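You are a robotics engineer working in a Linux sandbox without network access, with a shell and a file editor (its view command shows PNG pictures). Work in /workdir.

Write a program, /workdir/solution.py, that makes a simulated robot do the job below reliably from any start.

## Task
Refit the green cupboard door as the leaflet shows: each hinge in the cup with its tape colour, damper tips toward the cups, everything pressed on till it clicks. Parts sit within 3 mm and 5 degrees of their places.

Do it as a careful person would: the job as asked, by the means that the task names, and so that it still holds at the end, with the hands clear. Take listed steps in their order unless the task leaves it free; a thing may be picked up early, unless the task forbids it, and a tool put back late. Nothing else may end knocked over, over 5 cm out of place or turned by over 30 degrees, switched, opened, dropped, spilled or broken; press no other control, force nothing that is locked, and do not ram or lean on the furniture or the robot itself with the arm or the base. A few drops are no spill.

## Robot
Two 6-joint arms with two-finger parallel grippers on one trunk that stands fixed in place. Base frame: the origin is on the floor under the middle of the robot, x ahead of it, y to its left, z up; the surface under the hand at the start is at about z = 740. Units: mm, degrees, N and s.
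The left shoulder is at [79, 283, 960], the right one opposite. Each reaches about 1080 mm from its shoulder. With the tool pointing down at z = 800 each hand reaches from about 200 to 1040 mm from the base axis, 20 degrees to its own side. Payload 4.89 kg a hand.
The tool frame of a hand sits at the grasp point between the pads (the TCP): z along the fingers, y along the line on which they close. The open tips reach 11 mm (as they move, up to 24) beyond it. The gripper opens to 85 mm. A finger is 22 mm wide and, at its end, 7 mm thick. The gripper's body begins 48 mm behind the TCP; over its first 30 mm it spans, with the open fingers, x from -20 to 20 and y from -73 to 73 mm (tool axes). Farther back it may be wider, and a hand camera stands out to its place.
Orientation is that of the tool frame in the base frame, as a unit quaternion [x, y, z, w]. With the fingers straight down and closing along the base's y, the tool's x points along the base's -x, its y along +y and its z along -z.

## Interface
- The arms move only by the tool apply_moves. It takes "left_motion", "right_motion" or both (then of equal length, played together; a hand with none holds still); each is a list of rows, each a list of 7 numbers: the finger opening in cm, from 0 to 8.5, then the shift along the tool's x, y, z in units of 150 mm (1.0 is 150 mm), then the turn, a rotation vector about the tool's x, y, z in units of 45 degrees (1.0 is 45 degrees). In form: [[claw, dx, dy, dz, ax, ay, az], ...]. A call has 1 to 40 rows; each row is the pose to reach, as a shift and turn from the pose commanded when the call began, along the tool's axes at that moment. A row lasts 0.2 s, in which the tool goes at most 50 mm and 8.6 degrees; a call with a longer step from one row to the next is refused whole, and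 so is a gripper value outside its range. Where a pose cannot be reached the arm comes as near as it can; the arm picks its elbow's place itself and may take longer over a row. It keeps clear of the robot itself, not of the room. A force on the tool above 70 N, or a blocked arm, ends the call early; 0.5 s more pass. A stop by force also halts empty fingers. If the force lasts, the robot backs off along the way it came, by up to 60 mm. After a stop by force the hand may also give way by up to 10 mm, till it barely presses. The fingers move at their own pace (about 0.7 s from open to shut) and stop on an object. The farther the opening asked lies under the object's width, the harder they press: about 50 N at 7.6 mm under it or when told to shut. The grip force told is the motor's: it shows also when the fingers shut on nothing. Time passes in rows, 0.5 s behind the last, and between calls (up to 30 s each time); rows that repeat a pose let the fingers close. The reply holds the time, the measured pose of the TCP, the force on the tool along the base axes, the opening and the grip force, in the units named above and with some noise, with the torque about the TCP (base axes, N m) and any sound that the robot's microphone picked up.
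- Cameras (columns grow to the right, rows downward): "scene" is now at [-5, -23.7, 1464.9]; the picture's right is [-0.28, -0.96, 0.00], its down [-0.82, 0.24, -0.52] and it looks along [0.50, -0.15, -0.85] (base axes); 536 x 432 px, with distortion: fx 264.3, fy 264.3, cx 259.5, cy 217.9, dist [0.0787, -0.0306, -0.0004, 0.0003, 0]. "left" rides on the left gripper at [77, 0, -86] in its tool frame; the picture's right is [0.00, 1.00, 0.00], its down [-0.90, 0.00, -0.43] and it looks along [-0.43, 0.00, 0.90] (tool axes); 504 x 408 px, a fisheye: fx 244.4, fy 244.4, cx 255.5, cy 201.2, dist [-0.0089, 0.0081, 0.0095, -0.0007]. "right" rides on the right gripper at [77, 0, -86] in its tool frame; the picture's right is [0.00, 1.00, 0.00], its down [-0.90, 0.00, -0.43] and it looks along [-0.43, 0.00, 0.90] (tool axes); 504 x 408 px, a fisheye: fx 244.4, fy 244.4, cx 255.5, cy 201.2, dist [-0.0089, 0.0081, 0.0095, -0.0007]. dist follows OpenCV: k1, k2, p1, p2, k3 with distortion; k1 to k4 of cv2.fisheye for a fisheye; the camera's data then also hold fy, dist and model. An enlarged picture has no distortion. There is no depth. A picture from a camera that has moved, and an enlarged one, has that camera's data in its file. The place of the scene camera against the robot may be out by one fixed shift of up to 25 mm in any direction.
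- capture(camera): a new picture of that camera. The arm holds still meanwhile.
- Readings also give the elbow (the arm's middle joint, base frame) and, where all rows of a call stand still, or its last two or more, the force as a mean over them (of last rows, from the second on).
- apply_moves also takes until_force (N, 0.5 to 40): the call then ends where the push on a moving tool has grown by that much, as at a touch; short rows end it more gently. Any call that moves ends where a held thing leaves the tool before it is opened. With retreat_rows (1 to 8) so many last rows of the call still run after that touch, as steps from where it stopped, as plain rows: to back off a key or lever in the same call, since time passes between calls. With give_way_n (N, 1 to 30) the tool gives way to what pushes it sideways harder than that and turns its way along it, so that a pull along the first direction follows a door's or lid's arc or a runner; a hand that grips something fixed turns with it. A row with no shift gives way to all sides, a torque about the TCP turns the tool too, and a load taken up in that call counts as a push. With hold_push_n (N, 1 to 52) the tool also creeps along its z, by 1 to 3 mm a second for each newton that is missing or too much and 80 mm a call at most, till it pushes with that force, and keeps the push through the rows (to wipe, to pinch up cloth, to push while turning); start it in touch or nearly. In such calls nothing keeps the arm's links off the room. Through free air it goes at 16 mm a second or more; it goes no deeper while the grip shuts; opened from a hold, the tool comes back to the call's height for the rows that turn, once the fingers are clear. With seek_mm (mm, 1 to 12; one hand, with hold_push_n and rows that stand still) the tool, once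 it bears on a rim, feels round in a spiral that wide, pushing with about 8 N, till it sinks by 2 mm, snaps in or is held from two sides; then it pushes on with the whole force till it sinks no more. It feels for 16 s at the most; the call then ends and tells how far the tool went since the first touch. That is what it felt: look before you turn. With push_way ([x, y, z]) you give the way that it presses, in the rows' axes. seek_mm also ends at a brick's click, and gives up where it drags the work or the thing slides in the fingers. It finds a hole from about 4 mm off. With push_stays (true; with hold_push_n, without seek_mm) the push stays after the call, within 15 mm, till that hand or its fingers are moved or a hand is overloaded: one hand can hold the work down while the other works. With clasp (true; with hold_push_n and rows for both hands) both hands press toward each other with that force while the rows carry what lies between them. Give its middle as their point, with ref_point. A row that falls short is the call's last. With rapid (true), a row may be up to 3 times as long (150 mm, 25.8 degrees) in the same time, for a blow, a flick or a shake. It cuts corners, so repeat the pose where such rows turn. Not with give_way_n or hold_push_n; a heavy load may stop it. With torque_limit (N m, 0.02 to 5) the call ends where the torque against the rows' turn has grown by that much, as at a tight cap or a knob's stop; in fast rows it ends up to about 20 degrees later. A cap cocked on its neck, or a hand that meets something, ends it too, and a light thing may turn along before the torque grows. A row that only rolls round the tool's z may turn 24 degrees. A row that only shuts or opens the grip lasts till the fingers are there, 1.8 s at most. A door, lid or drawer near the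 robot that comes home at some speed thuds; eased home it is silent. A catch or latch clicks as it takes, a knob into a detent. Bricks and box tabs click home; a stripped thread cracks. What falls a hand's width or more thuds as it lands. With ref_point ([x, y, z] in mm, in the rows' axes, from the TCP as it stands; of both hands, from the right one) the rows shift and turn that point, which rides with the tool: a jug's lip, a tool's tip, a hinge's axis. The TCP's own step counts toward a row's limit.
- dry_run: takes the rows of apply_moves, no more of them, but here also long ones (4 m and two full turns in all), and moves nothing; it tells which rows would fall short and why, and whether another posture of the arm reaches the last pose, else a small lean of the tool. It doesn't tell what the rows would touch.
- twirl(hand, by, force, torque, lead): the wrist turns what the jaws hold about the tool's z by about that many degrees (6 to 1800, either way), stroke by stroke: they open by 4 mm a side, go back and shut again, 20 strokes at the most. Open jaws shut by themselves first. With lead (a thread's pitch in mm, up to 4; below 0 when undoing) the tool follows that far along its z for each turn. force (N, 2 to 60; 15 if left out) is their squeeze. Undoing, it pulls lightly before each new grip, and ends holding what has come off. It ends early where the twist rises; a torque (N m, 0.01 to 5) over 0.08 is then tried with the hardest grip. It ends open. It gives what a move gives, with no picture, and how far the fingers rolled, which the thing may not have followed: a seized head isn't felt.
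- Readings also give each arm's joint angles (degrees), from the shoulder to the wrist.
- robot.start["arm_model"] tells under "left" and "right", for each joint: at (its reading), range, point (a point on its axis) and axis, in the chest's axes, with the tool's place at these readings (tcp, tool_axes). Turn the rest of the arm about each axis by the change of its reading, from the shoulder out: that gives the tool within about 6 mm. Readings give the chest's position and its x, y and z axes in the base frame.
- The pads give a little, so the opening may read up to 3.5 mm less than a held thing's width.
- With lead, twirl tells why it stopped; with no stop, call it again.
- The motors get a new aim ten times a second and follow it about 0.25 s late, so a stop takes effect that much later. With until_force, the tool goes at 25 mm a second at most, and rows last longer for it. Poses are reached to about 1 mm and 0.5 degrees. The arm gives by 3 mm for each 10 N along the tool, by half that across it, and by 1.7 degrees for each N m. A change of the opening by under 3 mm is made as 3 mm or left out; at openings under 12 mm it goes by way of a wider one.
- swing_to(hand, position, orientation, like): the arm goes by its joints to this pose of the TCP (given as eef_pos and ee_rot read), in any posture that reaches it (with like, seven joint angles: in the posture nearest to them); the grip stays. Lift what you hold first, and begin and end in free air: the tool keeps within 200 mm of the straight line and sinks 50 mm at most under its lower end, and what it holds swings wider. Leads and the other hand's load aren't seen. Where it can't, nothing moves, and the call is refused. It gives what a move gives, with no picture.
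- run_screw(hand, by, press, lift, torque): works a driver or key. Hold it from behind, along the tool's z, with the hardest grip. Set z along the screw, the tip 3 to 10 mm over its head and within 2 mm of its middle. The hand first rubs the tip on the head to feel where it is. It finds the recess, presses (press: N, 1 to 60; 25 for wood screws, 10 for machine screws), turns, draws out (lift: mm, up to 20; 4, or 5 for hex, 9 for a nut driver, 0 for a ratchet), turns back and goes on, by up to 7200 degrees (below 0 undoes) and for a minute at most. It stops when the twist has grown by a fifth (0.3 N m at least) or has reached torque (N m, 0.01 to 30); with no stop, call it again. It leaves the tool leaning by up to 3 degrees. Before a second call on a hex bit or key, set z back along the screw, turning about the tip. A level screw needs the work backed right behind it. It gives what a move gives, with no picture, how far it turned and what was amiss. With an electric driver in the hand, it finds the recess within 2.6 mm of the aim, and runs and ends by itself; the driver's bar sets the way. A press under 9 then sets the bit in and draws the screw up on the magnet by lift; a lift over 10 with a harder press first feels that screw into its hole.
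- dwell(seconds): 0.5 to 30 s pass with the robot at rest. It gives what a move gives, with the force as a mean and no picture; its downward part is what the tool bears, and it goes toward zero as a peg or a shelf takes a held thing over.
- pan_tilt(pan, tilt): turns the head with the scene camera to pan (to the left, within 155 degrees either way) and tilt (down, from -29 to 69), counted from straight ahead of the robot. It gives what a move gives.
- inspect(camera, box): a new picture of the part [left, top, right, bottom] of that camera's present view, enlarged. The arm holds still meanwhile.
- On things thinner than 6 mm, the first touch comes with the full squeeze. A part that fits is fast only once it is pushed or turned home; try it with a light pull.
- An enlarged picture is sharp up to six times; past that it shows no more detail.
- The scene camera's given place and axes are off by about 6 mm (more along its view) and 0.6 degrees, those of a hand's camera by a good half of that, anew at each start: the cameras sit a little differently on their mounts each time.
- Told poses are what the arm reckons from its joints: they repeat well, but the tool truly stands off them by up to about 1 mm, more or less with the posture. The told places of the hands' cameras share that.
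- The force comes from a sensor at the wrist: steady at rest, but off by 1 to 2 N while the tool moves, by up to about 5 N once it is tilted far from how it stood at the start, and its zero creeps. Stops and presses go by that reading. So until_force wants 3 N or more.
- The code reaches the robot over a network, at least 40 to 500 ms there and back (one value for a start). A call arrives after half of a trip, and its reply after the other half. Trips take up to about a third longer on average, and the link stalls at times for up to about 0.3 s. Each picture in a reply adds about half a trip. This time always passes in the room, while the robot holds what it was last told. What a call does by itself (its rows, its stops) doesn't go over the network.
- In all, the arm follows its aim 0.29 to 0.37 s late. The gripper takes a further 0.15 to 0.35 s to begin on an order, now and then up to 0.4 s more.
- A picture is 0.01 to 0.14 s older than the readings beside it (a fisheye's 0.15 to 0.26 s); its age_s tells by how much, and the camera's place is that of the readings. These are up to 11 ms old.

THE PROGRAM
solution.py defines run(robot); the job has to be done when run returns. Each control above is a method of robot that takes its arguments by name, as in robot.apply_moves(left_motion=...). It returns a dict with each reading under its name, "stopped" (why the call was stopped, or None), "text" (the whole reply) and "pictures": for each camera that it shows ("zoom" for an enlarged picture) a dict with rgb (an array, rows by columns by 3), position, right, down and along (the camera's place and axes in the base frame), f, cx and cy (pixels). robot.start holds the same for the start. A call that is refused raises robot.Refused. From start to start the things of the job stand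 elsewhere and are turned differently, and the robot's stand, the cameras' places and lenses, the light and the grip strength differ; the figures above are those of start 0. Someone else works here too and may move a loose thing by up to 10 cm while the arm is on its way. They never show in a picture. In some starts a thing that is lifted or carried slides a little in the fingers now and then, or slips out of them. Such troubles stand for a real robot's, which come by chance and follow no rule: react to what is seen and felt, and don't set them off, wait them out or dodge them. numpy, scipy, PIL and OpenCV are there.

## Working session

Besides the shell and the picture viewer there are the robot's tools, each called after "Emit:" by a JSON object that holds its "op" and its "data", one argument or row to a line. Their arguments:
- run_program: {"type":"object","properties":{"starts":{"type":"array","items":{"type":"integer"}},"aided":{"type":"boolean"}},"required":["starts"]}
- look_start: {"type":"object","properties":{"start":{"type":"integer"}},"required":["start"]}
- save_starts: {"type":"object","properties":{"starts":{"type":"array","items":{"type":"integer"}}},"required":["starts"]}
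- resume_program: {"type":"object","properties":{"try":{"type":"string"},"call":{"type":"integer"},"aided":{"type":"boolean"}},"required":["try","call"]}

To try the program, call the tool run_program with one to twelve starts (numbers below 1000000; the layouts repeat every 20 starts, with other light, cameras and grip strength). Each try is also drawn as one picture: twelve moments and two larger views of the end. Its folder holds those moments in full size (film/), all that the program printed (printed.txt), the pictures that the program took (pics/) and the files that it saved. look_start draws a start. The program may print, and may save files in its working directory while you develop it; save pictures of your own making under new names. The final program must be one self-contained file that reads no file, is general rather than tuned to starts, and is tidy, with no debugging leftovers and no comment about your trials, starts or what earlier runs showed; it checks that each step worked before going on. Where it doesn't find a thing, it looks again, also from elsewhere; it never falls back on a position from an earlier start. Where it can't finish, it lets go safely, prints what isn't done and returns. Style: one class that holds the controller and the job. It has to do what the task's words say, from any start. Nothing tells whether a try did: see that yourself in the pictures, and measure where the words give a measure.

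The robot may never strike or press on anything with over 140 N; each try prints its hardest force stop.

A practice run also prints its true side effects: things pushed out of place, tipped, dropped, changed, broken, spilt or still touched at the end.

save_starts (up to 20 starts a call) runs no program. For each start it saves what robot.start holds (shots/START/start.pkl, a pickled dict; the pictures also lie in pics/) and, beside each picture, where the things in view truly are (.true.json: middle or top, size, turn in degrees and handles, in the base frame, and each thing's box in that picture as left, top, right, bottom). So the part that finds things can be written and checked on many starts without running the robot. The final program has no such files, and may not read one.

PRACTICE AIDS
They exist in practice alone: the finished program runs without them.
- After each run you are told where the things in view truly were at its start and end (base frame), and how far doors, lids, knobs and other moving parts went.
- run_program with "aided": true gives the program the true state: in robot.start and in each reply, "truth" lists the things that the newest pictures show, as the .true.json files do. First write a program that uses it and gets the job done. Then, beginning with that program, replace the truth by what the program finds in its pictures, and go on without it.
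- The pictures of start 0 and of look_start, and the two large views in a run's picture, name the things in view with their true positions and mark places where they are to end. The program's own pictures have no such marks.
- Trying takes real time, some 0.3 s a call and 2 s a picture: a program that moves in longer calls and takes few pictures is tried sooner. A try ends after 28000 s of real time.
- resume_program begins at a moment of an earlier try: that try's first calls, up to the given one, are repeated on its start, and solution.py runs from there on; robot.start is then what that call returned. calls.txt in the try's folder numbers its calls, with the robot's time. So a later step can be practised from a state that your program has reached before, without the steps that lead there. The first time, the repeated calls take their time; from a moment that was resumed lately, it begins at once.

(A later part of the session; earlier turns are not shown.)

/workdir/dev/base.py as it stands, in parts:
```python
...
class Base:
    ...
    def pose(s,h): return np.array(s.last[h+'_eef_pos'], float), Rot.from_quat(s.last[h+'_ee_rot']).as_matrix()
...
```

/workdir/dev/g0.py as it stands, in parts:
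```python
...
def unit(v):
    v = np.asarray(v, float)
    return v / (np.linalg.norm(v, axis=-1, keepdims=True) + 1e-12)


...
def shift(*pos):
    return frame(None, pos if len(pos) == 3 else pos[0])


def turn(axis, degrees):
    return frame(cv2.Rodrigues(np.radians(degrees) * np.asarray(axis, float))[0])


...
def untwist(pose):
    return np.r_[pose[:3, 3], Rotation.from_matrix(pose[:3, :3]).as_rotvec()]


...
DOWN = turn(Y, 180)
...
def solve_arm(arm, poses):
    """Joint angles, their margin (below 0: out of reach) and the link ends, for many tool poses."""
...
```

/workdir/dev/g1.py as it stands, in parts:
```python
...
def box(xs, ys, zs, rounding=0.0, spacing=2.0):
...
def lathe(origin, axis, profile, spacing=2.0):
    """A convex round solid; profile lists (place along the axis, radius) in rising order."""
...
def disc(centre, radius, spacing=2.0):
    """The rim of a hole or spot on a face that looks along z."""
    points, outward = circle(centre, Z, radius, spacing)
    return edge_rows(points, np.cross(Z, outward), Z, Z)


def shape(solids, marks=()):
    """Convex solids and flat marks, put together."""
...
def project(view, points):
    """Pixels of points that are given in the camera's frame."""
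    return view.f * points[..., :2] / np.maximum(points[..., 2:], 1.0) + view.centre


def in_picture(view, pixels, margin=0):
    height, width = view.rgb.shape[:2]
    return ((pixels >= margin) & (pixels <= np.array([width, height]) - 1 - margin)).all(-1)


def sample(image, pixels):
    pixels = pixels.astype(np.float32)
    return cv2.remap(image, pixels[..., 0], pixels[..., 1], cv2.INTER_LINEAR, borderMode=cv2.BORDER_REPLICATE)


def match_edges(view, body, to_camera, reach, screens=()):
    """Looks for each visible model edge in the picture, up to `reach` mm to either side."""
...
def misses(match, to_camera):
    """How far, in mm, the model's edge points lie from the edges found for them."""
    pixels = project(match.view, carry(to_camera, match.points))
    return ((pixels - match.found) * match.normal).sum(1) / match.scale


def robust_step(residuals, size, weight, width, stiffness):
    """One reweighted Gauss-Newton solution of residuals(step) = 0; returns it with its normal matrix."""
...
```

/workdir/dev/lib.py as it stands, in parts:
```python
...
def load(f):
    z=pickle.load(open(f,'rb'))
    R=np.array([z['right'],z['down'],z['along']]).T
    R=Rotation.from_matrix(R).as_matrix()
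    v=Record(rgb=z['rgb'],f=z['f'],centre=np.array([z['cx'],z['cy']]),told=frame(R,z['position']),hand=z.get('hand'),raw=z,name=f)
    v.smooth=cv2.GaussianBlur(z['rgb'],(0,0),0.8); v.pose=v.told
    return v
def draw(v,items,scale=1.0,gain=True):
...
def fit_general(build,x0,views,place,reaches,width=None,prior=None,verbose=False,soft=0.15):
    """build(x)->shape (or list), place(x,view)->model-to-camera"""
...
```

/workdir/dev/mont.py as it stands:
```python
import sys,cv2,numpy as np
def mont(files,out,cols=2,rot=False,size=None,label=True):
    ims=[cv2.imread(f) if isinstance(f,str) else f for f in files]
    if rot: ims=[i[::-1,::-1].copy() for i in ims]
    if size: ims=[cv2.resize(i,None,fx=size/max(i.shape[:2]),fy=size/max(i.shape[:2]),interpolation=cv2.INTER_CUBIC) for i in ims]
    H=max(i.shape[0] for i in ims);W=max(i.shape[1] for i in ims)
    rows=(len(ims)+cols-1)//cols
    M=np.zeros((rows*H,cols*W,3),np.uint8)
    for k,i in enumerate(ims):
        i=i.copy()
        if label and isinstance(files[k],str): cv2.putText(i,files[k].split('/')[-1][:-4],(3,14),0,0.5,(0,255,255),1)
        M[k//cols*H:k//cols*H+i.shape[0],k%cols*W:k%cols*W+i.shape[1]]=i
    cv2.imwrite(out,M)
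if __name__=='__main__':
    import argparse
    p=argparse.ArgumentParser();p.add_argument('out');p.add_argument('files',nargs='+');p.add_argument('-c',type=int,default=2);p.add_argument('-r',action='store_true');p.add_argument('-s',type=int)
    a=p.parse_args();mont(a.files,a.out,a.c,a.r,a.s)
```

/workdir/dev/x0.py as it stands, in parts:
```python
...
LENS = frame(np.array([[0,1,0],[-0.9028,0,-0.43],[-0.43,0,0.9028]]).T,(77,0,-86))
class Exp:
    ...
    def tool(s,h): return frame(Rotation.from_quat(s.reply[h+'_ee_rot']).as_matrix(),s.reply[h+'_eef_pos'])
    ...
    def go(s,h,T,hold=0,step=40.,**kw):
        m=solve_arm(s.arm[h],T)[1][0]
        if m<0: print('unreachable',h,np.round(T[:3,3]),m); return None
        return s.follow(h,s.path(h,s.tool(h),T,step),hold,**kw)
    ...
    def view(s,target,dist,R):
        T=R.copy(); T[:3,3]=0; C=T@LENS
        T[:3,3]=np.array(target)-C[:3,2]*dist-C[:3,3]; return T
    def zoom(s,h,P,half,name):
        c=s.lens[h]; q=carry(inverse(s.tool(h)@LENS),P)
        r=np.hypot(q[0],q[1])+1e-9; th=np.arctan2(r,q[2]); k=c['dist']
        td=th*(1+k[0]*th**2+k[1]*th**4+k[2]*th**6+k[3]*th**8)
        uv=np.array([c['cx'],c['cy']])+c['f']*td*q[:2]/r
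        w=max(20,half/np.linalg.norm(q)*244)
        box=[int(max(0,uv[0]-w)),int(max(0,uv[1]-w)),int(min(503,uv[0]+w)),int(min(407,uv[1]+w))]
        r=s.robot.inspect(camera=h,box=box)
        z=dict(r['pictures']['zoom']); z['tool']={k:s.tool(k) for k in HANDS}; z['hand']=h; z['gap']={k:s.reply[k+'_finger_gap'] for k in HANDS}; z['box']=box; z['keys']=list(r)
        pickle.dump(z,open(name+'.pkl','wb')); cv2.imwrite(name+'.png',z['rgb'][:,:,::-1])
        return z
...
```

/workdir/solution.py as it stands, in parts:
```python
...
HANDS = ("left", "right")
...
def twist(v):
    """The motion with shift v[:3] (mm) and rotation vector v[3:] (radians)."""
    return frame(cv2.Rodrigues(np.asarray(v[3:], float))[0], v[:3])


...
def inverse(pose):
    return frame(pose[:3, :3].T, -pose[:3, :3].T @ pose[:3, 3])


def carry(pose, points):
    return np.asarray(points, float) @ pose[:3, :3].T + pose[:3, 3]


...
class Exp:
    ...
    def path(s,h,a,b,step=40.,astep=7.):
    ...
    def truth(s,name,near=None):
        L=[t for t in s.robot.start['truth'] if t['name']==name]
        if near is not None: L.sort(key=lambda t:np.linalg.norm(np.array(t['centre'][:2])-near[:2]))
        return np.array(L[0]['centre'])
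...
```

```bash
cd /workdir; df -h . /tmp | tail -2; sed -i "s/; cv2.imwrite(name+'.png',z\['rgb'\]\[:,:,::-1\])//" dev/x0.py; cat > dev/e4.py <<'E'
def run(robot):
    e=Exp(robot); t0=time.time()
    things=list(robot.start['truth'])
    robot.pan_tilt(pan=-10,tilt=58)
    r=robot.capture(camera='scene'); things+=r['truth']
    D=[np.array(t['centre']) for t in things if t['name']=='green cupboard door'][0]+[0,0,10]
    park={'left':shift(380,600,1100)@DOWN,'right':shift(380,-640,1100)@DOWN}
    def eye(E,pitches=(0,10,20,30,40)):
        for p in pitches:
            T=turn(Y,-p)@DOWN; T[:3,3]=E-T[:3,:3]@LENS[:3,3]
            if solve_arm(e.arm[h],T)[1][0]>3: return T
    ys=[440,195,-50,-295,-540]
    for h,sg in(('left',1),('right',-1)):
        o='right' if h=='left' else 'left'
        e.go(o,park[o])
        cup=D+[87,sg*105,0]
        for k,(P,yaw,pit,d) in enumerate([(cup,0,25,190),(cup,0,-10,170),(cup,90,0,170),(cup,-90,0,170),(D+[-88,sg*150,0],0,5,170),(cup-[0,sg*210,0],0,5,170)]):
            if e.go(h,e.view(P,d,turn(Z,yaw)@turn(Y,pit)@DOWN),hold=1): e.zoom(h,P,42,'cal_%s_%d'%(h,k))
        p=e.tool(h); p[2,3]=1060; e.go(h,p)
        for row,x in enumerate((-90,190)):
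            for j in ([0,1,2] if h=='left' else [2,3,4])[::1-2*row]:
                T=eye(D+[-90 if row==0 else 110,ys[j],390])
                if T is None: print('no station',h,row,j); continue
                e.go(h,T,hold=1)
                for i in (j-1,j):
                    if i in((0,1) if h=='left' else (2,3)): e.zoom(h,D+[x,(ys[i]+ys[i+1])/2,-25],145,'sur_%d_%d_%d'%(row,i,j))
        parts={(t['name'],tuple(t['centre'])):t for t in things if t['name'].split()[-1] in('hinge','cover','damper','buffer')}
        for n,t in enumerate(sorted(parts.values(),key=lambda t:(t['name'],t['centre']))):
            c=np.array(t['centre'])
            if (c[1]>D[1])!=(h=='left'): continue
            half={'hinge':78,'flange cover':48}.get(t['name'],78 if 'hinge'==t['name'][-5:] else 34)
            ya=np.degrees(np.arctan2(c[1]-e.arm[h].base[1],c[0]-60))
            yaws=[-110,0,110] if n%2 else [110,0,-110]
            for k,yaw in enumerate(yaws):
                T=shift(c+[0,0,140 if half>60 else 100 if half>40 else 85])@turn(Z,ya+yaw)@DOWN
                if e.go(h,T,hold=1): e.zoom(h,c,half,'part_%d_%d'%(n,k))
    pickle.dump((D,sorted(parts.values(),key=lambda t:(t['name'],t['centre'])),things),open('truth.pkl','wb'))
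    print('real s',time.time()-t0)
E
cat dev/g0.py dev/x0.py dev/e4.py > solution.py
```

```text
/dev/vda        252G  1.6G   80G   2% /
/dev/vda        252G  1.6G   80G   2% /
```

Emit:
{"op": "run_program", "data": {
  "starts": [20,21,22,23,24,25],
  "aided": true
}}

```text
start 20: the program ran to its end; ended at 287 s after 123 calls; force stops 0; side effects: none; picture: runs/007_start20/film.png
truly, at the start (base frame, mm): blue taped hinge middle [561.0, 136.0, 766.0], turned -86.0 degrees; yellow taped hinge middle [291.0, -402.0, 754.0], turned -3.0 degrees; flange cover middle [472.0, 246.0, 745.0], turned 135.0 degrees; flange cover middle [540.0, -490.0, 751.0], turned -143.0 degrees; hinge damper middle [312.0, 212.0, 756.0], turned -137.0 degrees; hinge damper middle [320.0, -555.0, 752.0], turned -171.0 degrees; arm cover middle [405.0, 159.0, 757.0], turned 137.0 degrees; arm cover middle [380.0, -359.0, 751.0], turned 115.0 degrees; door buffer middle [273.0, -169.0, 747.0], turned 25.0 degrees; door buffer middle [618.0, -220.0, 747.0], turned -24.0 degrees; leaflet middle [778.0, -215.0, 873.0], turned -90.0 degrees; green cupboard door middle [425.0, -130.0, 761.0], turned -90.0 degrees; fittings board middle [444.0, 149.0, 752.0], turned -88.0 degrees; fittings board middle [455.0, -415.0, 752.0], turned -90.0 degrees
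truly, at the end (base frame, mm): blue taped hinge middle [561.0, 136.0, 766.0], turned -86.0 degrees; yellow taped hinge middle [291.0, -402.0, 754.0], turned -3.0 degrees; flange cover middle [472.0, 246.0, 745.0], turned 135.0 degrees; flange cover middle [540.0, -490.0, 751.0], turned -143.0 degrees; hinge damper middle [312.0, 212.0, 756.0], turned -137.0 degrees; hinge damper middle [320.0, -555.0, 752.0], turned -171.0 degrees; arm cover middle [405.0, 159.0, 757.0], turned 137.0 degrees; arm cover middle [380.0, -359.0, 751.0], turned 115.0 degrees; door buffer middle [273.0, -169.0, 747.0], turned 25.0 degrees; door buffer middle [618.0, -220.0, 747.0], turned -24.0 degrees; fittings board middle [455.0, -415.0, 752.0], turned -90.0 degrees; green cupboard door middle [425.0, -130.0, 761.0], turned -90.0 degrees
real s 363.0509526729584

start 21: the program ran to its end; ended at 228 s after 124 calls; force stops 0; side effects: none; picture: runs/007_start21/film.png
truly, at the start (base frame, mm): blue taped hinge middle [538.0, 170.0, 761.0], turned -168.0 degrees; yellow taped hinge middle [472.0, -542.0, 751.0], turned 4.0 degrees; flange cover middle [544.0, 44.0, 745.0], turned 29.0 degrees; flange cover middle [291.0, -393.0, 755.0], turned 54.0 degrees; hinge damper middle [382.0, 82.0, 752.0], turned -111.0 degrees; hinge damper middle [353.0, -524.0, 752.0], turned 109.0 degrees; arm cover middle [312.0, 244.0, 747.0], turned -85.0 degrees; arm cover middle [439.0, -378.0, 757.0], turned -77.0 degrees; door buffer middle [215.0, -62.0, 747.0], turned -41.0 degrees; door buffer middle [408.0, -338.0, 747.0], turned -165.0 degrees; leaflet middle [737.0, -139.0, 873.0], turned -79.0 degrees; green cupboard door middle [375.0, -130.0, 761.0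], turned -90.0 degrees; fittings board middle [405.0, 155.0, 752.0], turned -90.0 degrees; fittings board middle [405.0, -415.0, 752.0], turned -90.0 degrees
truly, at the end (base frame, mm): blue taped hinge middle [538.0, 170.0, 761.0], turned -168.0 degrees; yellow taped hinge middle [472.0, -542.0, 751.0], turned 4.0 degrees; flange cover middle [544.0, 44.0, 745.0], turned 29.0 degrees; flange cover middle [291.0, -393.0, 755.0], turned 54.0 degrees; hinge damper middle [382.0, 82.0, 752.0], turned -111.0 degrees; hinge damper middle [353.0, -524.0, 752.0], turned 109.0 degrees; arm cover middle [312.0, 244.0, 747.0], turned -85.0 degrees; arm cover middle [439.0, -378.0, 757.0], turned -77.0 degrees; door buffer middle [215.0, -62.0, 747.0], turned -41.0 degrees; door buffer middle [408.0, -338.0, 747.0], turned -165.0 degrees; fittings board middle [405.0, -415.0, 752.0], turned -90.0 degrees; leaflet middle [709.0, -810.0, 873.0], turned -90.0 degrees; green cupboard door middle [375.0, -130.0, 761.0], turned -90.0 degrees
real s 294.15884494781494

start 22: the program ran to its end; ended at 261 s after 120 calls; force stops 0; side effects: none; picture: runs/007_start22/film.png
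truly, at the start (base frame, mm): blue taped hinge middle [684.0, 188.0, 766.0], turned -149.0 degrees; yellow taped hinge middle [598.0, -392.0, 761.0], turned 129.0 degrees; flange cover middle [480.0, 218.0, 753.0], turned -126.0 degrees; flange cover middle [333.0, -349.0, 745.0], turned 83.0 degrees; hinge damper middle [371.0, 134.0, 752.0], turned 68.0 degrees; hinge damper middle [389.0, -515.0, 752.0], turned 99.0 degrees; arm cover middle [583.0, 216.0, 757.0], turned -82.0 degrees; arm cover middle [362.0, -450.0, 757.0], turned -134.0 degrees; door buffer middle [336.0, -164.0, 747.0], turned 91.0 degrees; door buffer middle [306.0, -241.0, 747.0], turned -136.0 degrees; green cupboard door middle [475.0, -130.0, 761.0], turned -90.0 degrees; leaflet middle [791.0, -252.0, 873.0], turned -92.0 degrees; fittings board middle [566.0, 172.0, 752.0], turned -84.0 degrees; fittings board middle [505.0, -415.0, 752.0], turned -90.0 degrees
truly, at the end (base frame, mm): blue taped hinge middle [684.0, 188.0, 766.0], turned -149.0 degrees; yellow taped hinge middle [598.0, -392.0, 761.0], turned 129.0 degrees; flange cover middle [480.0, 218.0, 753.0], turned -126.0 degrees; flange cover middle [333.0, -349.0, 745.0], turned 83.0 degrees; hinge damper middle [371.0, 134.0, 752.0], turned 68.0 degrees; hinge damper middle [389.0, -515.0, 752.0], turned 99.0 degrees; arm cover middle [583.0, 216.0, 757.0], turned -82.0 degrees; arm cover middle [362.0, -450.0, 757.0], turned -134.0 degrees; door buffer middle [336.0, -164.0, 747.0], turned 91.0 degrees; door buffer middle [306.0, -241.0, 747.0], turned -136.0 degrees; fittings board middle [505.0, -415.0, 752.0], turned -90.0 degrees; leaflet middle [791.0, -252.0, 873.0], turned -92.0 degrees; green cupboard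 door middle [475.0, -130.0, 761.0], turned -90.0 degrees
unreachable left [ 571. -236. 1060.] -1.6773216460335014
real s 339.6111304759979

start 23: the program crashed; ended at 2 s after 2 calls; force stops 0; side effects: none; picture: runs/007_start23/film.png
truly, at the start (base frame, mm): blue taped hinge middle [568.0, -19.0, 761.0], turned -6.0 degrees; yellow taped hinge middle [522.0, -534.0, 766.0], turned -90.0 degrees; flange cover middle [351.0, 26.0, 755.0], turned 172.0 degrees; flange cover middle [306.0, -691.0, 745.0], turned 8.0 degrees; hinge damper middle [484.0, 7.0, 762.0], turned -79.0 degrees; hinge damper middle [219.0, -318.0, 752.0], turned -100.0 degrees; arm cover middle [293.0, -42.0, 757.0], turned -49.0 degrees; arm cover middle [208.0, -444.0, 747.0], turned -111.0 degrees; door buffer middle [254.0, 97.0, 747.0], turned 124.0 degrees; door buffer middle [223.0, -616.0, 747.0], turned -51.0 degrees; knurled piston nut middle [440.0, -980.0, 875.0], turned -90.0 degrees; brass gland middle [440.0, -980.0, 855.0], turned -90.0 degrees; blue packing ring middle [440.0, -980.0, 843.0], turned -90.0 degrees; leather packing ring middle [440.0, -980.0, 832.0], turned -90.0 degrees; blue packing ring middle [440.0, -980.0, 821.0], turned -90.0 degrees; new piston seal middle [440.0, -980.0, 809.0], turned -90.0 degrees
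truly, at the end (base frame, mm): blue taped hinge middle [568.0, -19.0, 761.0], turned -6.0 degrees; yellow taped hinge middle [522.0, -534.0, 766.0], turned -90.0 degrees; flange cover middle [351.0, 26.0, 755.0], turned 172.0 degrees; flange cover middle [306.0, -691.0, 745.0], turned 8.0 degrees; hinge damper middle [484.0, 7.0, 762.0], turned -79.0 degrees; hinge damper middle [219.0, -318.0, 752.0], turned -100.0 degrees; arm cover middle [293.0, -42.0, 757.0], turned -49.0 degrees; arm cover middle [208.0, -444.0, 747.0], turned -111.0 degrees; door buffer middle [254.0, 97.0, 747.0], turned 124.0 degrees; door buffer middle [223.0, -616.0, 747.0], turned -51.0 degrees; knurled piston nut middle [440.0, -980.0, 875.0], turned -90.0 degrees; brass gland middle [440.0, -980.0, 855.0], turned -90.0 degrees; blue packing ring middle [440.0, -980.0, 843.0], turned -90.0 degrees; leather packing ring middle [440.0, -980.0, 832.0], turned -90.0 degrees; blue packing ring middle [440.0, -980.0, 821.0], turned -90.0 degrees; new piston seal middle [440.0, -980.0, 809.0], turned -90.0 degrees
Traceback (most recent call last):
  File "solution.py", line 174, in run
    D=[np.array(t['centre']) for t in things if t['name']=='green cupboard door'][0]+[0,0,10]
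      ~~~~~~~~~~~~~~~~~~~~~~~~~~~~~~~~~~~~~~~~~~~~~~~~~~~~~~~~~~~~~~~~~~~~~~~~~~~^^^
IndexError: list index out of range

start 24: the program crashed; ended at 185 s after 96 calls; force stops 0; side effects: none; picture: runs/007_start24/film.png
truly, at the start (base frame, mm): blue taped hinge middle [542.0, 52.0, 761.0], turned 88.0 degrees; yellow taped hinge middle [449.0, -581.0, 758.0], turned 176.0 degrees; flange cover middle [281.0, 68.0, 745.0], turned 115.0 degrees; flange cover middle [309.0, -461.0, 754.0], turned -96.0 degrees; hinge damper middle [431.0, 68.0, 762.0], turned 164.0 degrees; hinge damper middle [265.0, -336.0, 752.0], turned -18.0 degrees; arm cover middle [499.0, 166.0, 751.0], turned 50.0 degrees; door buffer middle [270.0, -80.0, 747.0], turned 109.0 degrees; door buffer middle [292.0, -400.0, 747.0], turned -160.0 degrees; leaflet middle [789.0, -218.0, 873.0], turned -96.0 degrees; green cupboard door middle [425.0, -180.0, 761.0], turned -90.0 degrees; fittings board middle [455.0, 105.0, 752.0], turned -90.0 degrees
truly, at the end (base frame, mm): blue taped hinge middle [542.0, 52.0, 761.0], turned 88.0 degrees; yellow taped hinge middle [449.0, -581.0, 758.0], turned 176.0 degrees; flange cover middle [281.0, 68.0, 745.0], turned 115.0 degrees; flange cover middle [309.0, -461.0, 754.0], turned -96.0 degrees; hinge damper middle [431.0, 68.0, 762.0], turned 164.0 degrees; hinge damper middle [265.0, -336.0, 752.0], turned -18.0 degrees; arm cover middle [499.0, 166.0, 751.0], turned 50.0 degrees; arm cover middle [259.0, -500.0, 755.0], turned 64.0 degrees; door buffer middle [270.0, -80.0, 747.0], turned 109.0 degrees; door buffer middle [292.0, -400.0, 747.0], turned -160.0 degrees; fittings board middle [414.0, -502.0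, 752.0], turned -91.0 degrees; green cupboard door middle [425.0, -180.0, 761.0], turned -90.0 degrees
unreachable left [ 520. -285. 1060.] -14.0
Traceback (most recent call last):
  File "solution.py", line 204, in run
    if e.go(h,T,hold=1): e.zoom(h,c,half,'part_%d_%d'%(n,k))
       ~~~~^^^^^^^^^^^^
  File "solution.py", line 148, in go
    return s.follow(h,s.path(h,s.tool(h),T,step),hold,**kw)
           ~~~~~~~~^^^^^^^^^^^^^^^^^^^^^^^^^^^^^^^^^^^^^^^^
  File "solution.py", line 142, in follow
    s.reply=s.robot.apply_moves(**{h+'_motion':np.round(rows,5).tolist()},**kw)
            ~~~~~~~~~~~~~~~~~~~^^^^^^^^^^^^^^^^^^^^^^^^^^^^^^^^^^^^^^^^^^^^^^^^
Refused: row 1 steps farther than a row can; nothing moved

start 25: the program ran to its end; ended at 253 s after 123 calls; force stops 0; side effects: none; picture: runs/007_start25/film.png
truly, at the start (base frame, mm): blue taped hinge middle [610.0, 310.0, 751.0], turned 93.0 degrees; yellow taped hinge middle [595.0, -409.0, 761.0], turned -81.0 degrees; flange cover middle [444.0, 166.0, 755.0], turned 23.0 degrees; flange cover middle [339.0, -358.0, 751.0], turned 123.0 degrees; hinge damper middle [323.0, 152.0, 752.0], turned -128.0 degrees; hinge damper middle [437.0, -373.0, 762.0], turned 91.0 degrees; arm cover middle [331.0, 275.0, 747.0], turned -104.0 degrees; arm cover middle [703.0, -285.0, 747.0], turned 21.0 degrees; door buffer middle [440.0, 284.0, 747.0], turned 164.0 degrees; door buffer middle [338.0, -10.0, 747.0], turned 41.0 degrees; green cupboard door middle [475.0, -80.0, 761.0], turned -90.0 degrees; leaflet middle [816.0, 18.0, 873.0], turned -102.0 degrees; fittings board middle [507.0, 196.0, 752.0], turned -88.0 degrees; fittings board middle [505.0, -365.0, 752.0],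 turned -90.0 degrees
truly, at the end (base frame, mm): blue taped hinge middle [610.0, 310.0, 751.0], turned 93.0 degrees; yellow taped hinge middle [595.0, -409.0, 761.0], turned -81.0 degrees; flange cover middle [444.0, 166.0, 755.0], turned 23.0 degrees; flange cover middle [339.0, -358.0, 751.0], turned 123.0 degrees; hinge damper middle [323.0, 152.0, 752.0], turned -128.0 degrees; hinge damper middle [437.0, -373.0, 762.0], turned 91.0 degrees; arm cover middle [331.0, 275.0, 747.0], turned -104.0 degrees; arm cover middle [703.0, -285.0, 747.0], turned 21.0 degrees; door buffer middle [440.0, 284.0, 747.0], turned 164.0 degrees; door buffer middle [338.0, -10.0, 747.0], turned 41.0 degrees; fittings board middle [505.0, -365.0, 752.0], turned -90.0 degrees; green cupboard door middle [475.0, -80.0, 761.0], turned -90.0 degrees; leaflet middle [809.0, -760.0, 873.0], turned -90.0 degrees
real s 313.14482045173645
```

```bash
cd /workdir; for d in runs/007*; do stat -c '%y' $d/solution.py | cut -c12-19; done | xargs; cat >> dev/lib.py <<'E'
def _door():
    marks=[]
    for s in(1,-1):
        marks+=[disc((87.5,s*105,0),17.75),disc((78,s*105+23.5,0),4.47,1.5),disc((78,s*105-23.5,0),4.47,1.5),disc((-88,s*150,0),3.47,1.3)]
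    return shape([box((-110,110),(-180,180),(-19,0),0,6)],marks)
def dataset(run):
    run=glob.glob(f'/workdir/runs/*_start{run}/truth.pkl')[0][:-10] if isinstance(run,int) else run
    D,parts,things=pickle.load(open(run+'/truth.pkl','rb'))
    if not os.path.exists(run+'/calib.pk'):
        C={};B=_door()
        for h in HANDS:
            V=[load(f) for f in sorted(glob.glob(f'{run}/cal_{h}_*.pkl'))]
            place=lambda x,v: inverse(v.told@twist(x[6:12]))@shift(D)@twist(x[:6]*[1,1,1,0,0,1])
            x,M,r,N=fit_general(lambda x:B,np.zeros(12),V,place,[8,6,4,3,2,1,.6,.4],width=None)
            C[h]=(shift(-x[:3]),twist(x[6:])); print(run,h,x*([1,1,1,57.3,57.3,57.3]*2),np.median(abs(r)).round(3))
        pickle.dump(C,open(run+'/calib.pk','wb'))
    C=pickle.load(open(run+'/calib.pk','rb'))
    def views(pat):
        V=[load(f) for f in sorted(glob.glob(f'{run}/{pat}.pkl'))]
        for v in V: v.pose=C[v.hand][0]@v.told@C[v.hand][1]
        return V
    return Record(D=D,parts=parts,things=things,views=views,run=run,C=C)
def ortho(v,centre,z,half,res,yaw=0):
    g=np.arange(-half[0],half[0],1/res),np.arange(-half[1],half[1],1/res)
    P=np.stack([*np.meshgrid(*g),np.zeros((len(g[1]),len(g[0])))],-1)*[1,-1,1]
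    P=carry(shift(centre[0],centre[1],z)@turn(Z,yaw),P)
    px=project(v,carry(inverse(v.pose),P)); im=sample(v.rgb,px); im[~in_picture(v,px)]=0; return im
E
cat > /tmp/t.py <<'E'
for f in('g0','g1','lib'): exec(open(f'dev/{f}.py').read())
for s in(20,21,22,25): d=dataset(s)
d=dataset(21)
mont([v.rgb[:,:,::-1] for v in d.views('sur_*')],'/tmp/a.png',4,size=400)
E
python3 /tmp/t.py
```

```text
15:54:18 15:55:01 15:54:19 15:54:21 15:54:20 15:55:01
/workdir/runs/007_start20 left [ 0.88  0.27  0.32  0.    0.    0.02  1.06  2.21 -2.58  0.13 -0.11 -0.04] 0.07
/workdir/runs/007_start20 right [ 0.07  1.14 -0.55  0.    0.    0.08  3.37  0.07 -4.74 -0.36 -0.03 -0.03] 0.052
/workdir/runs/007_start21 left [-0.28  0.45  0.36  0.    0.   -0.09 -1.3   4.8  -5.25  0.55 -0.35 -0.11] 0.104
/workdir/runs/007_start21 right [ 1.13 -0.71 -0.28  0.    0.    0.08 -2.76 -0.16 -0.18  0.22  0.67 -0.16] 0.085
/workdir/runs/007_start22 left [-0.36  0.28 -0.01  0.    0.    0.01  3.01  2.15  1.22 -0.3   0.24 -0.11] 0.044
/workdir/runs/007_start22 right [ 0.77 -0.41  0.17  0.    0.    0.01  0.71  1.14  1.19 -0.15  0.69  0.4 ] 0.073
/workdir/runs/007_start25 left [ 0.7   0.67  0.19  0.    0.   -0.09 -2.47  0.77  3.01  0.09  0.29 -0.26] 0.057
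/workdir/runs/007_start25 right [-0.37  0.17 -0.59  0.    0.    0.06 -0.07 -2.24 -1.13  0.45  0.31 -0.1 ] 0.051
```

View /tmp/a.png

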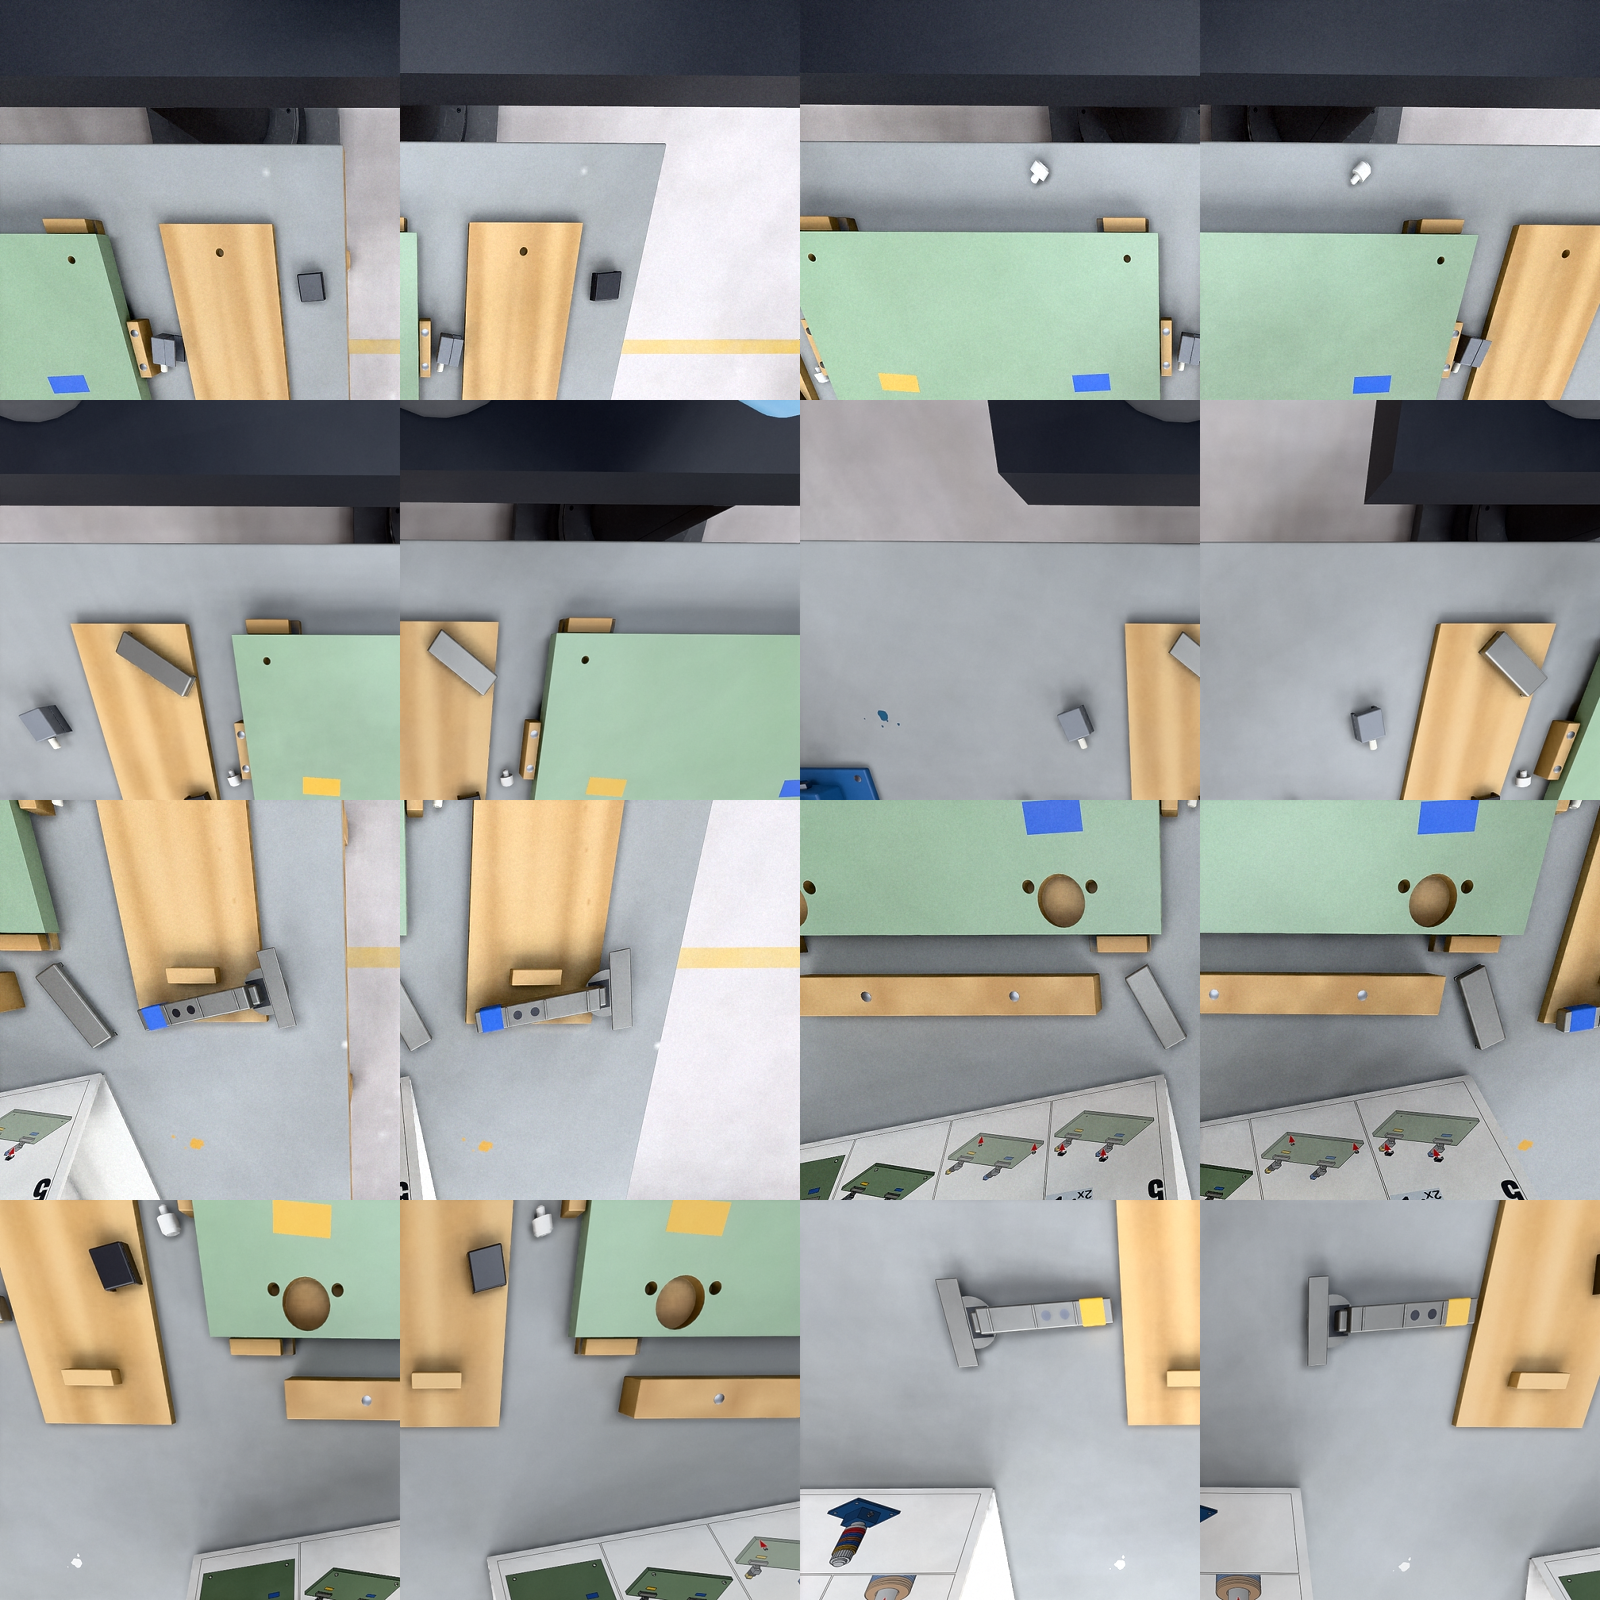

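```bash
cd /workdir; cat >> dev/lib.py <<'E'
def grid(im,half,res,step=10,org=(0,0)):
    im=im[:,:,::-1].copy(); im=(255*(im/255.)**0.75).astype(np.uint8); ov=im.copy()
    for a in range(-1000,1000,step):
        u=int((a-org[0]+half[0])*res); w=int((half[1]-(a-org[1]))*res)
        if 0<=u<im.shape[1]: cv2.line(ov,(u,0),(u,im.shape[0]),(255,0,255),1); cv2.putText(im,str(a),(u+1,10),0,0.33,(0,0,255),1)
        if 0<=w<im.shape[0]: cv2.line(ov,(0,w),(im.shape[1],w),(255,0,255),1); cv2.putText(im,str(a),(0,w-1),0,0.33,(0,0,255),1)
    return cv2.addWeighted(im,.7,ov,.3,0)
E
cat > /tmp/t.py <<'E'
for f in('g0','g1','lib'): exec(open(f'dev/{f}.py').read())
d=dataset(25)
def mosaic(V,z):
    half=(240,260); out=np.zeros((1040,960,3),np.uint8); best=np.full((1040,960),1e9)
    c=d.D[:2]+[60,130]
    yy,xx=np.mgrid[:1040,:960]; px,py=c[0]+xx/2-240,c[1]+260-yy/2
    for v in V:
        im=ortho(v,c,z,half,2); k=np.hypot(px-v.pose[0,3],py-v.pose[1,3])+1e6*(im.sum(2)==0)
        out[k<best]=im[k<best]; best=np.minimum(best,k)
    return grid(out,half,2,20,(60,130))
a=mosaic(d.views('sur_*'),765)
d=dataset(20); print([(i,p['name'],p['centre'],p['yaw'],p['tilt']) for i,p in enumerate(d.parts) if 'hinge'==p['name'][-5:]])
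ims=[]
for v in d.views('part_2_*'):
    ims.append(grid(ortho(v,(561,136),781,(75,34),5,4),(75,34),5))
b=np.vstack(ims); b=np.vstack([b,np.zeros((20,750,3),np.uint8)])
cv2.imwrite('/tmp/a.png',np.hstack([a,b]))
E
python3 /tmp/t.py
```

```text
[(2, 'blue taped hinge', [561.0, 136.0, 766.0], -86.0, 0), (9, 'yellow taped hinge', [291.0, -402.0, 754.0], -3.0, 23)]
```

View /tmp/a.png

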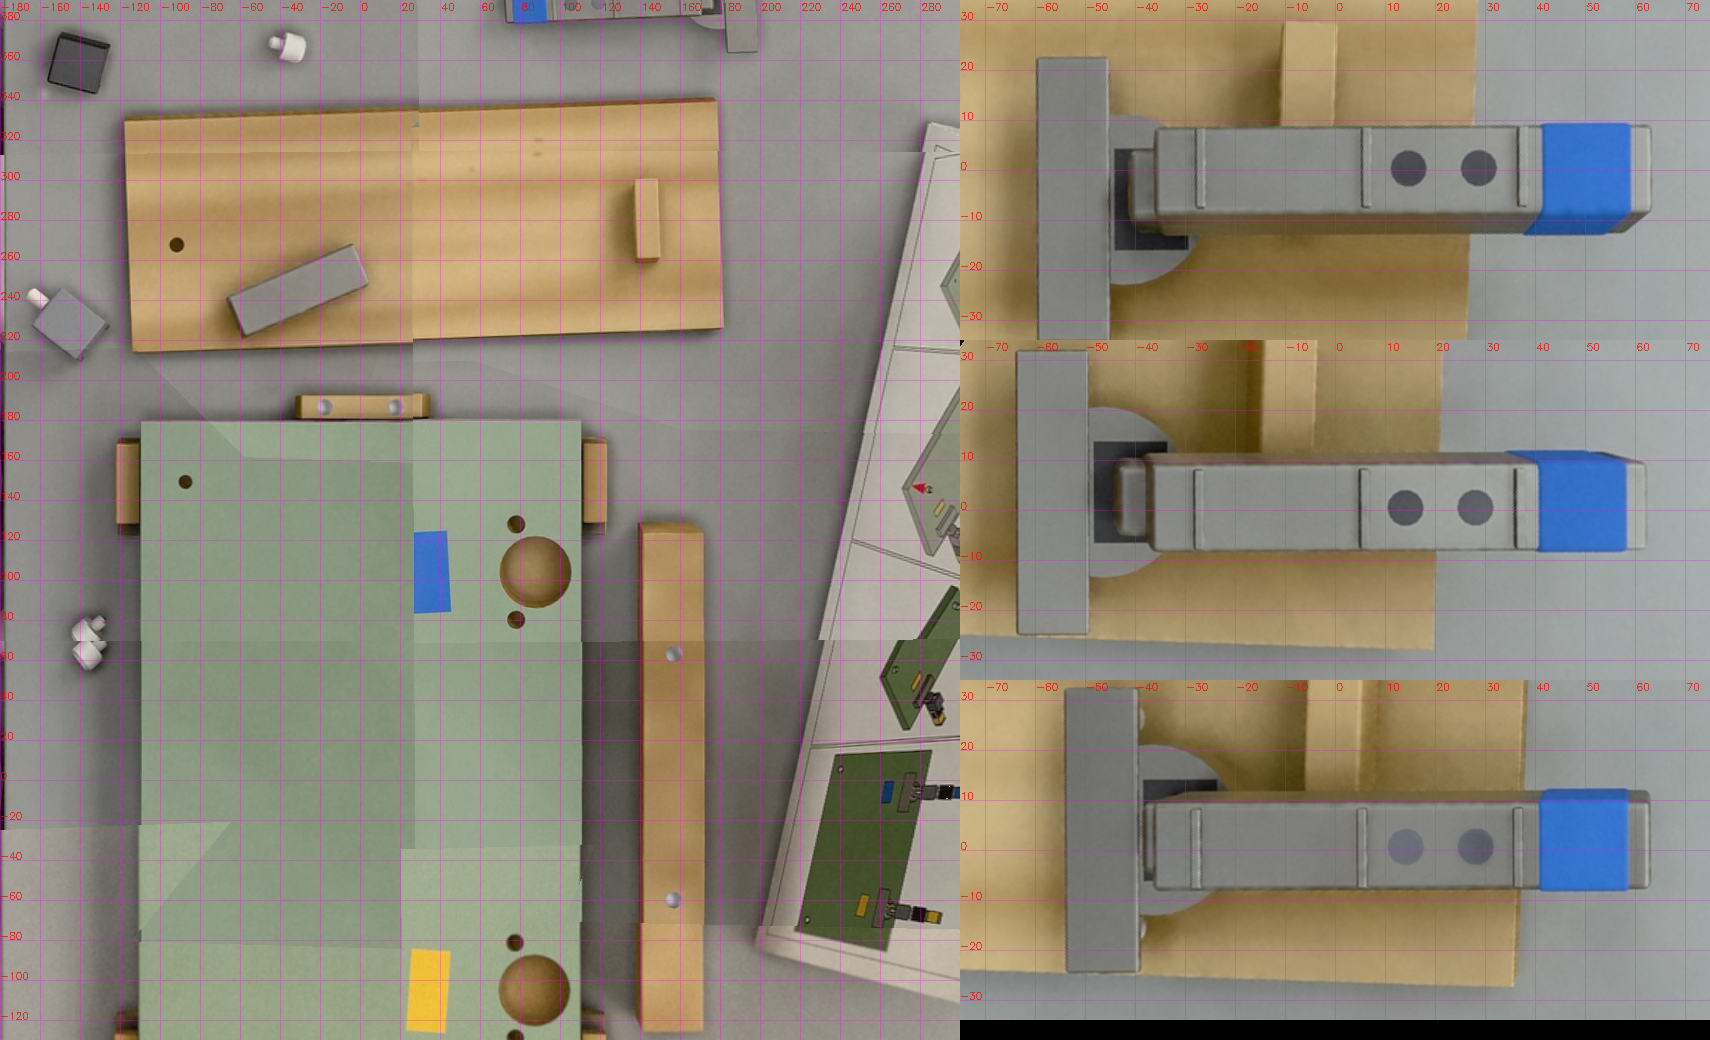

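```bash
cd /workdir; cat >> dev/g1.py <<'E'


def screens_for(others, pose):
    return [(body, inverse(place) @ pose) for body, place in others]


def refine(body, pose, views, reaches, others=(), trust=(0.01, 0.01)):
    """Fits the pose of a body to the edges in the views; trust (per mm, per degree) holds it to the guess."""
    guess, pivot = pose, shift(body.centre)
    stiffness = np.diag(np.repeat([trust[0], trust[1] * 57.3], 3) ** 2)
    for reach in reaches:
        matches = [match_edges(v, body, inverse(v.pose) @ pose, reach, screens_for([*others, *v.screens], pose))
                   for v in views]
        matches = [m for m in matches if m]
        if not matches:
            break
        before = [inverse(m.view.pose) @ pose @ pivot for m in matches]

        def residuals(step):
            change = twist(step) @ inverse(pivot)
            return np.concatenate([misses(m, b @ change) for m, b in zip(matches, before)])

        pull = stiffness @ untwist(inverse(pose @ pivot) @ guess @ pivot)
        step, _ = robust_step(residuals, 6, np.concatenate([m.weight for m in matches]),
                              max(0.15, reach / 3), (stiffness, pull))
        pose = pose @ pivot @ twist(step) @ inverse(pivot)
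    return pose


def agreement(body, pose, views, tolerance, others=()):
    """The share of the body's visible edges that the views show within the tolerance, and their number."""
    total = count = 0.0
    for view in views:
        match = match_edges(view, body, inverse(view.pose) @ pose, 2 * tolerance,
                            screens_for([*others, *view.screens], pose))
        if match:
            weight = np.where(match.soft, 0.5, 1.0)
            allowed = tolerance + 0.4 * match.soft
            total += weight @ (match.strength * np.exp(-0.5 * (match.miss / allowed) ** 2))
            count += weight.sum()
    return total / max(count, 1.0), count
E
sed -i 's/v.pose=v.told$/v.pose=v.told; v.screens=[]/' dev/lib.py
cat >> dev/lib.py <<'E'
def geometry(build,d0,inst,reaches=(1.5,1,.7,.5,.4),prior=0.5,soft=0.15):
    """inst: list of (pose, views). Fits dims (dict) and poses."""
    keys=list(d0); n=len(keys); V=[]
    for k,(p,vs) in enumerate(inst):
        for v in vs:
            v=Record(**vars(v)); v.k=k; v.j=len(V); v.screens=[]; V.append(v)
    o=n+6*len(inst); cache={}
    def bld(x):
        key=x[:n].tobytes()
        if key not in cache: cache[key]=build(Record(**dict(zip(keys,x[:n]))))
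        return cache[key]
    place=lambda x,v: shift(x[o+2*v.j],x[o+2*v.j+1],0)@inverse(v.pose)@inst[v.k][0]@twist(x[n+6*v.k:n+6*v.k+6])
    x0=np.r_[list(d0.values()),np.zeros(6*len(inst)+2*len(V))]
    x,M,r,N=fit_general(bld,x0,V,place,reaches,prior=np.r_[[prior]*n,[1e-3]*(6*len(inst)),[1.]*(2*len(V))],soft=soft)
    sd=np.sqrt(np.diag(np.linalg.inv(N)))*0.15
    print(', '.join('%s=%.2f(%.2f)'%(k,a,s) for k,a,s in zip(keys,x,sd)),'med',np.median(abs(r)).round(3))
    return dict(zip(keys,x[:n])),[p@twist(x[n+6*k:n+6*k+6]) for k,(p,vs) in enumerate(inst)]
def old(pat):
    V=[load(f) for f in sorted(glob.glob(f'/workdir/runs/004_start0/{pat}.pkl'))]
    C={'left':(shift(.3,.11,-.32),twist([-.73,0,6.71,*np.radians([-.17,-.1,-.13])])),'right':(shift(-.2,-.52,.05),twist([3.18,-.03,-4.46,*np.radians([-.26,-.31,.26])]))}
    for v in V: v.pose=C[v.hand][0]@v.told@C[v.hand][1]
    return V
def best_of(body,poses,V,reaches=(4,3,2,1.5,1,.6)):
    L=[refine(body,p,V,reaches) for p in poses]; s=[agreement(body,p,V,.3)[0] for p in L]
    return L[int(np.argmax(s))],max(s)
E
cat > /tmp/t.py <<'E'
for f in('g0','g1','lib'): exec(open(f'dev/{f}.py').read())
def hinge(d):
    S=[lathe((0,0,0),Z,[(-d.cd,d.cr),(d.ct,d.cr)]),box((d.f0,d.f1),(-d.fy,d.fy),(0,d.ft),0.3),
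       box((d.a0,d.a1),(-d.ay,d.ay),(d.az0,d.az1),d.ar),box((d.k0,d.a0+3),(-d.ky,d.ky),(0,d.kz),1.2)]
    S+=[lathe((-9.5,s*d.dy,0),Z,[(-d.dd,d.dr),(0,d.dr)]) for s in(1,-1)]
    S+=[box((x-d.rw,x+d.rw),(-d.ry,d.ry),(d.az1-1,d.az1+d.rh),0.3) for x in(d.r0,d.r1,d.r2)]
    S+=[box((d.t0,d.t1),(-d.ay-.15,d.ay+.15),(d.az0-.15,d.az1+.15),d.ar)]
    return shape(S,[disc((x,0,d.az1),d.sr,1.5) for x in(d.s0,d.s1)])
d0=dict(cd=11.5,cr=17.3,ct=0.2,f0=-16.5,f1=-2.5,fy=31,ft=2,a0=10,a1=109.5,ay=8.8,az0=3.5,az1=19.5,ar=1.3,k0=4,ky=7,kz=12,dy=23.5,dd=9,dr=4,rw=.7,ry=8,rh=1.5,r0=19,r1=52,r2=83,t0=87,t1=105,sr=3.5,s0=60,s1=74)
B=hinge(Record(**d0))
out=[]
for col in('blue','yellow'):
  inst=[]
  for s in(20,21,22,25):
    d=dataset(s)
    for n,p in enumerate(d.parts):
        if p['name'].startswith(col):
            V=d.views(f'part_{n}_*')
            if s==20: V+=old('bh_*') if col=='blue' else old('yh_[0-3]')
            P=[shift(p['centre'])@turn(Z,p['yaw']+90)@turn(a,p['tilt'])@shift(-B.centre) for a in(Y,unit([2,1,0]),unit([-2,1,0]))]
            P,sc=best_of(B,P,V); print(s,round(sc,2),end='; '); inst.append((P,V))
  dd,PP=geometry(hinge,d0,inst,(2.5,2,1.5,1,.7,.5,.4))
  V=inst[0][1]; out+=[draw(v,[(hinge(Record(**dd)),PP[0])],1.2) for v in (V[4],V[5],V[6])]
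mont(out,'/tmp/a.png',3)
E
time python3 /tmp/t.py
```

```text
20 0.61; 21 0.55; 22 0.56; 25 0.65; Traceback (most recent call last):
  File "/tmp/t.py", line 22, in <module>
    dd,PP=geometry(hinge,d0,inst,(2.5,2,1.5,1,.7,.5,.4))
          ~~~~~~~~^^^^^^^^^^^^^^^^^^^^^^^^^^^^^^^^^^^^^^
  File "<string>", line 89, in geometry
  File "<string>", line 40, in fit_general
  File "<string>", line 34, in res
IndexError: index 882 is out of bounds for axis 0 with size 882

real	0m2.415s
user	0m2.466s
sys	0m0.249s
```

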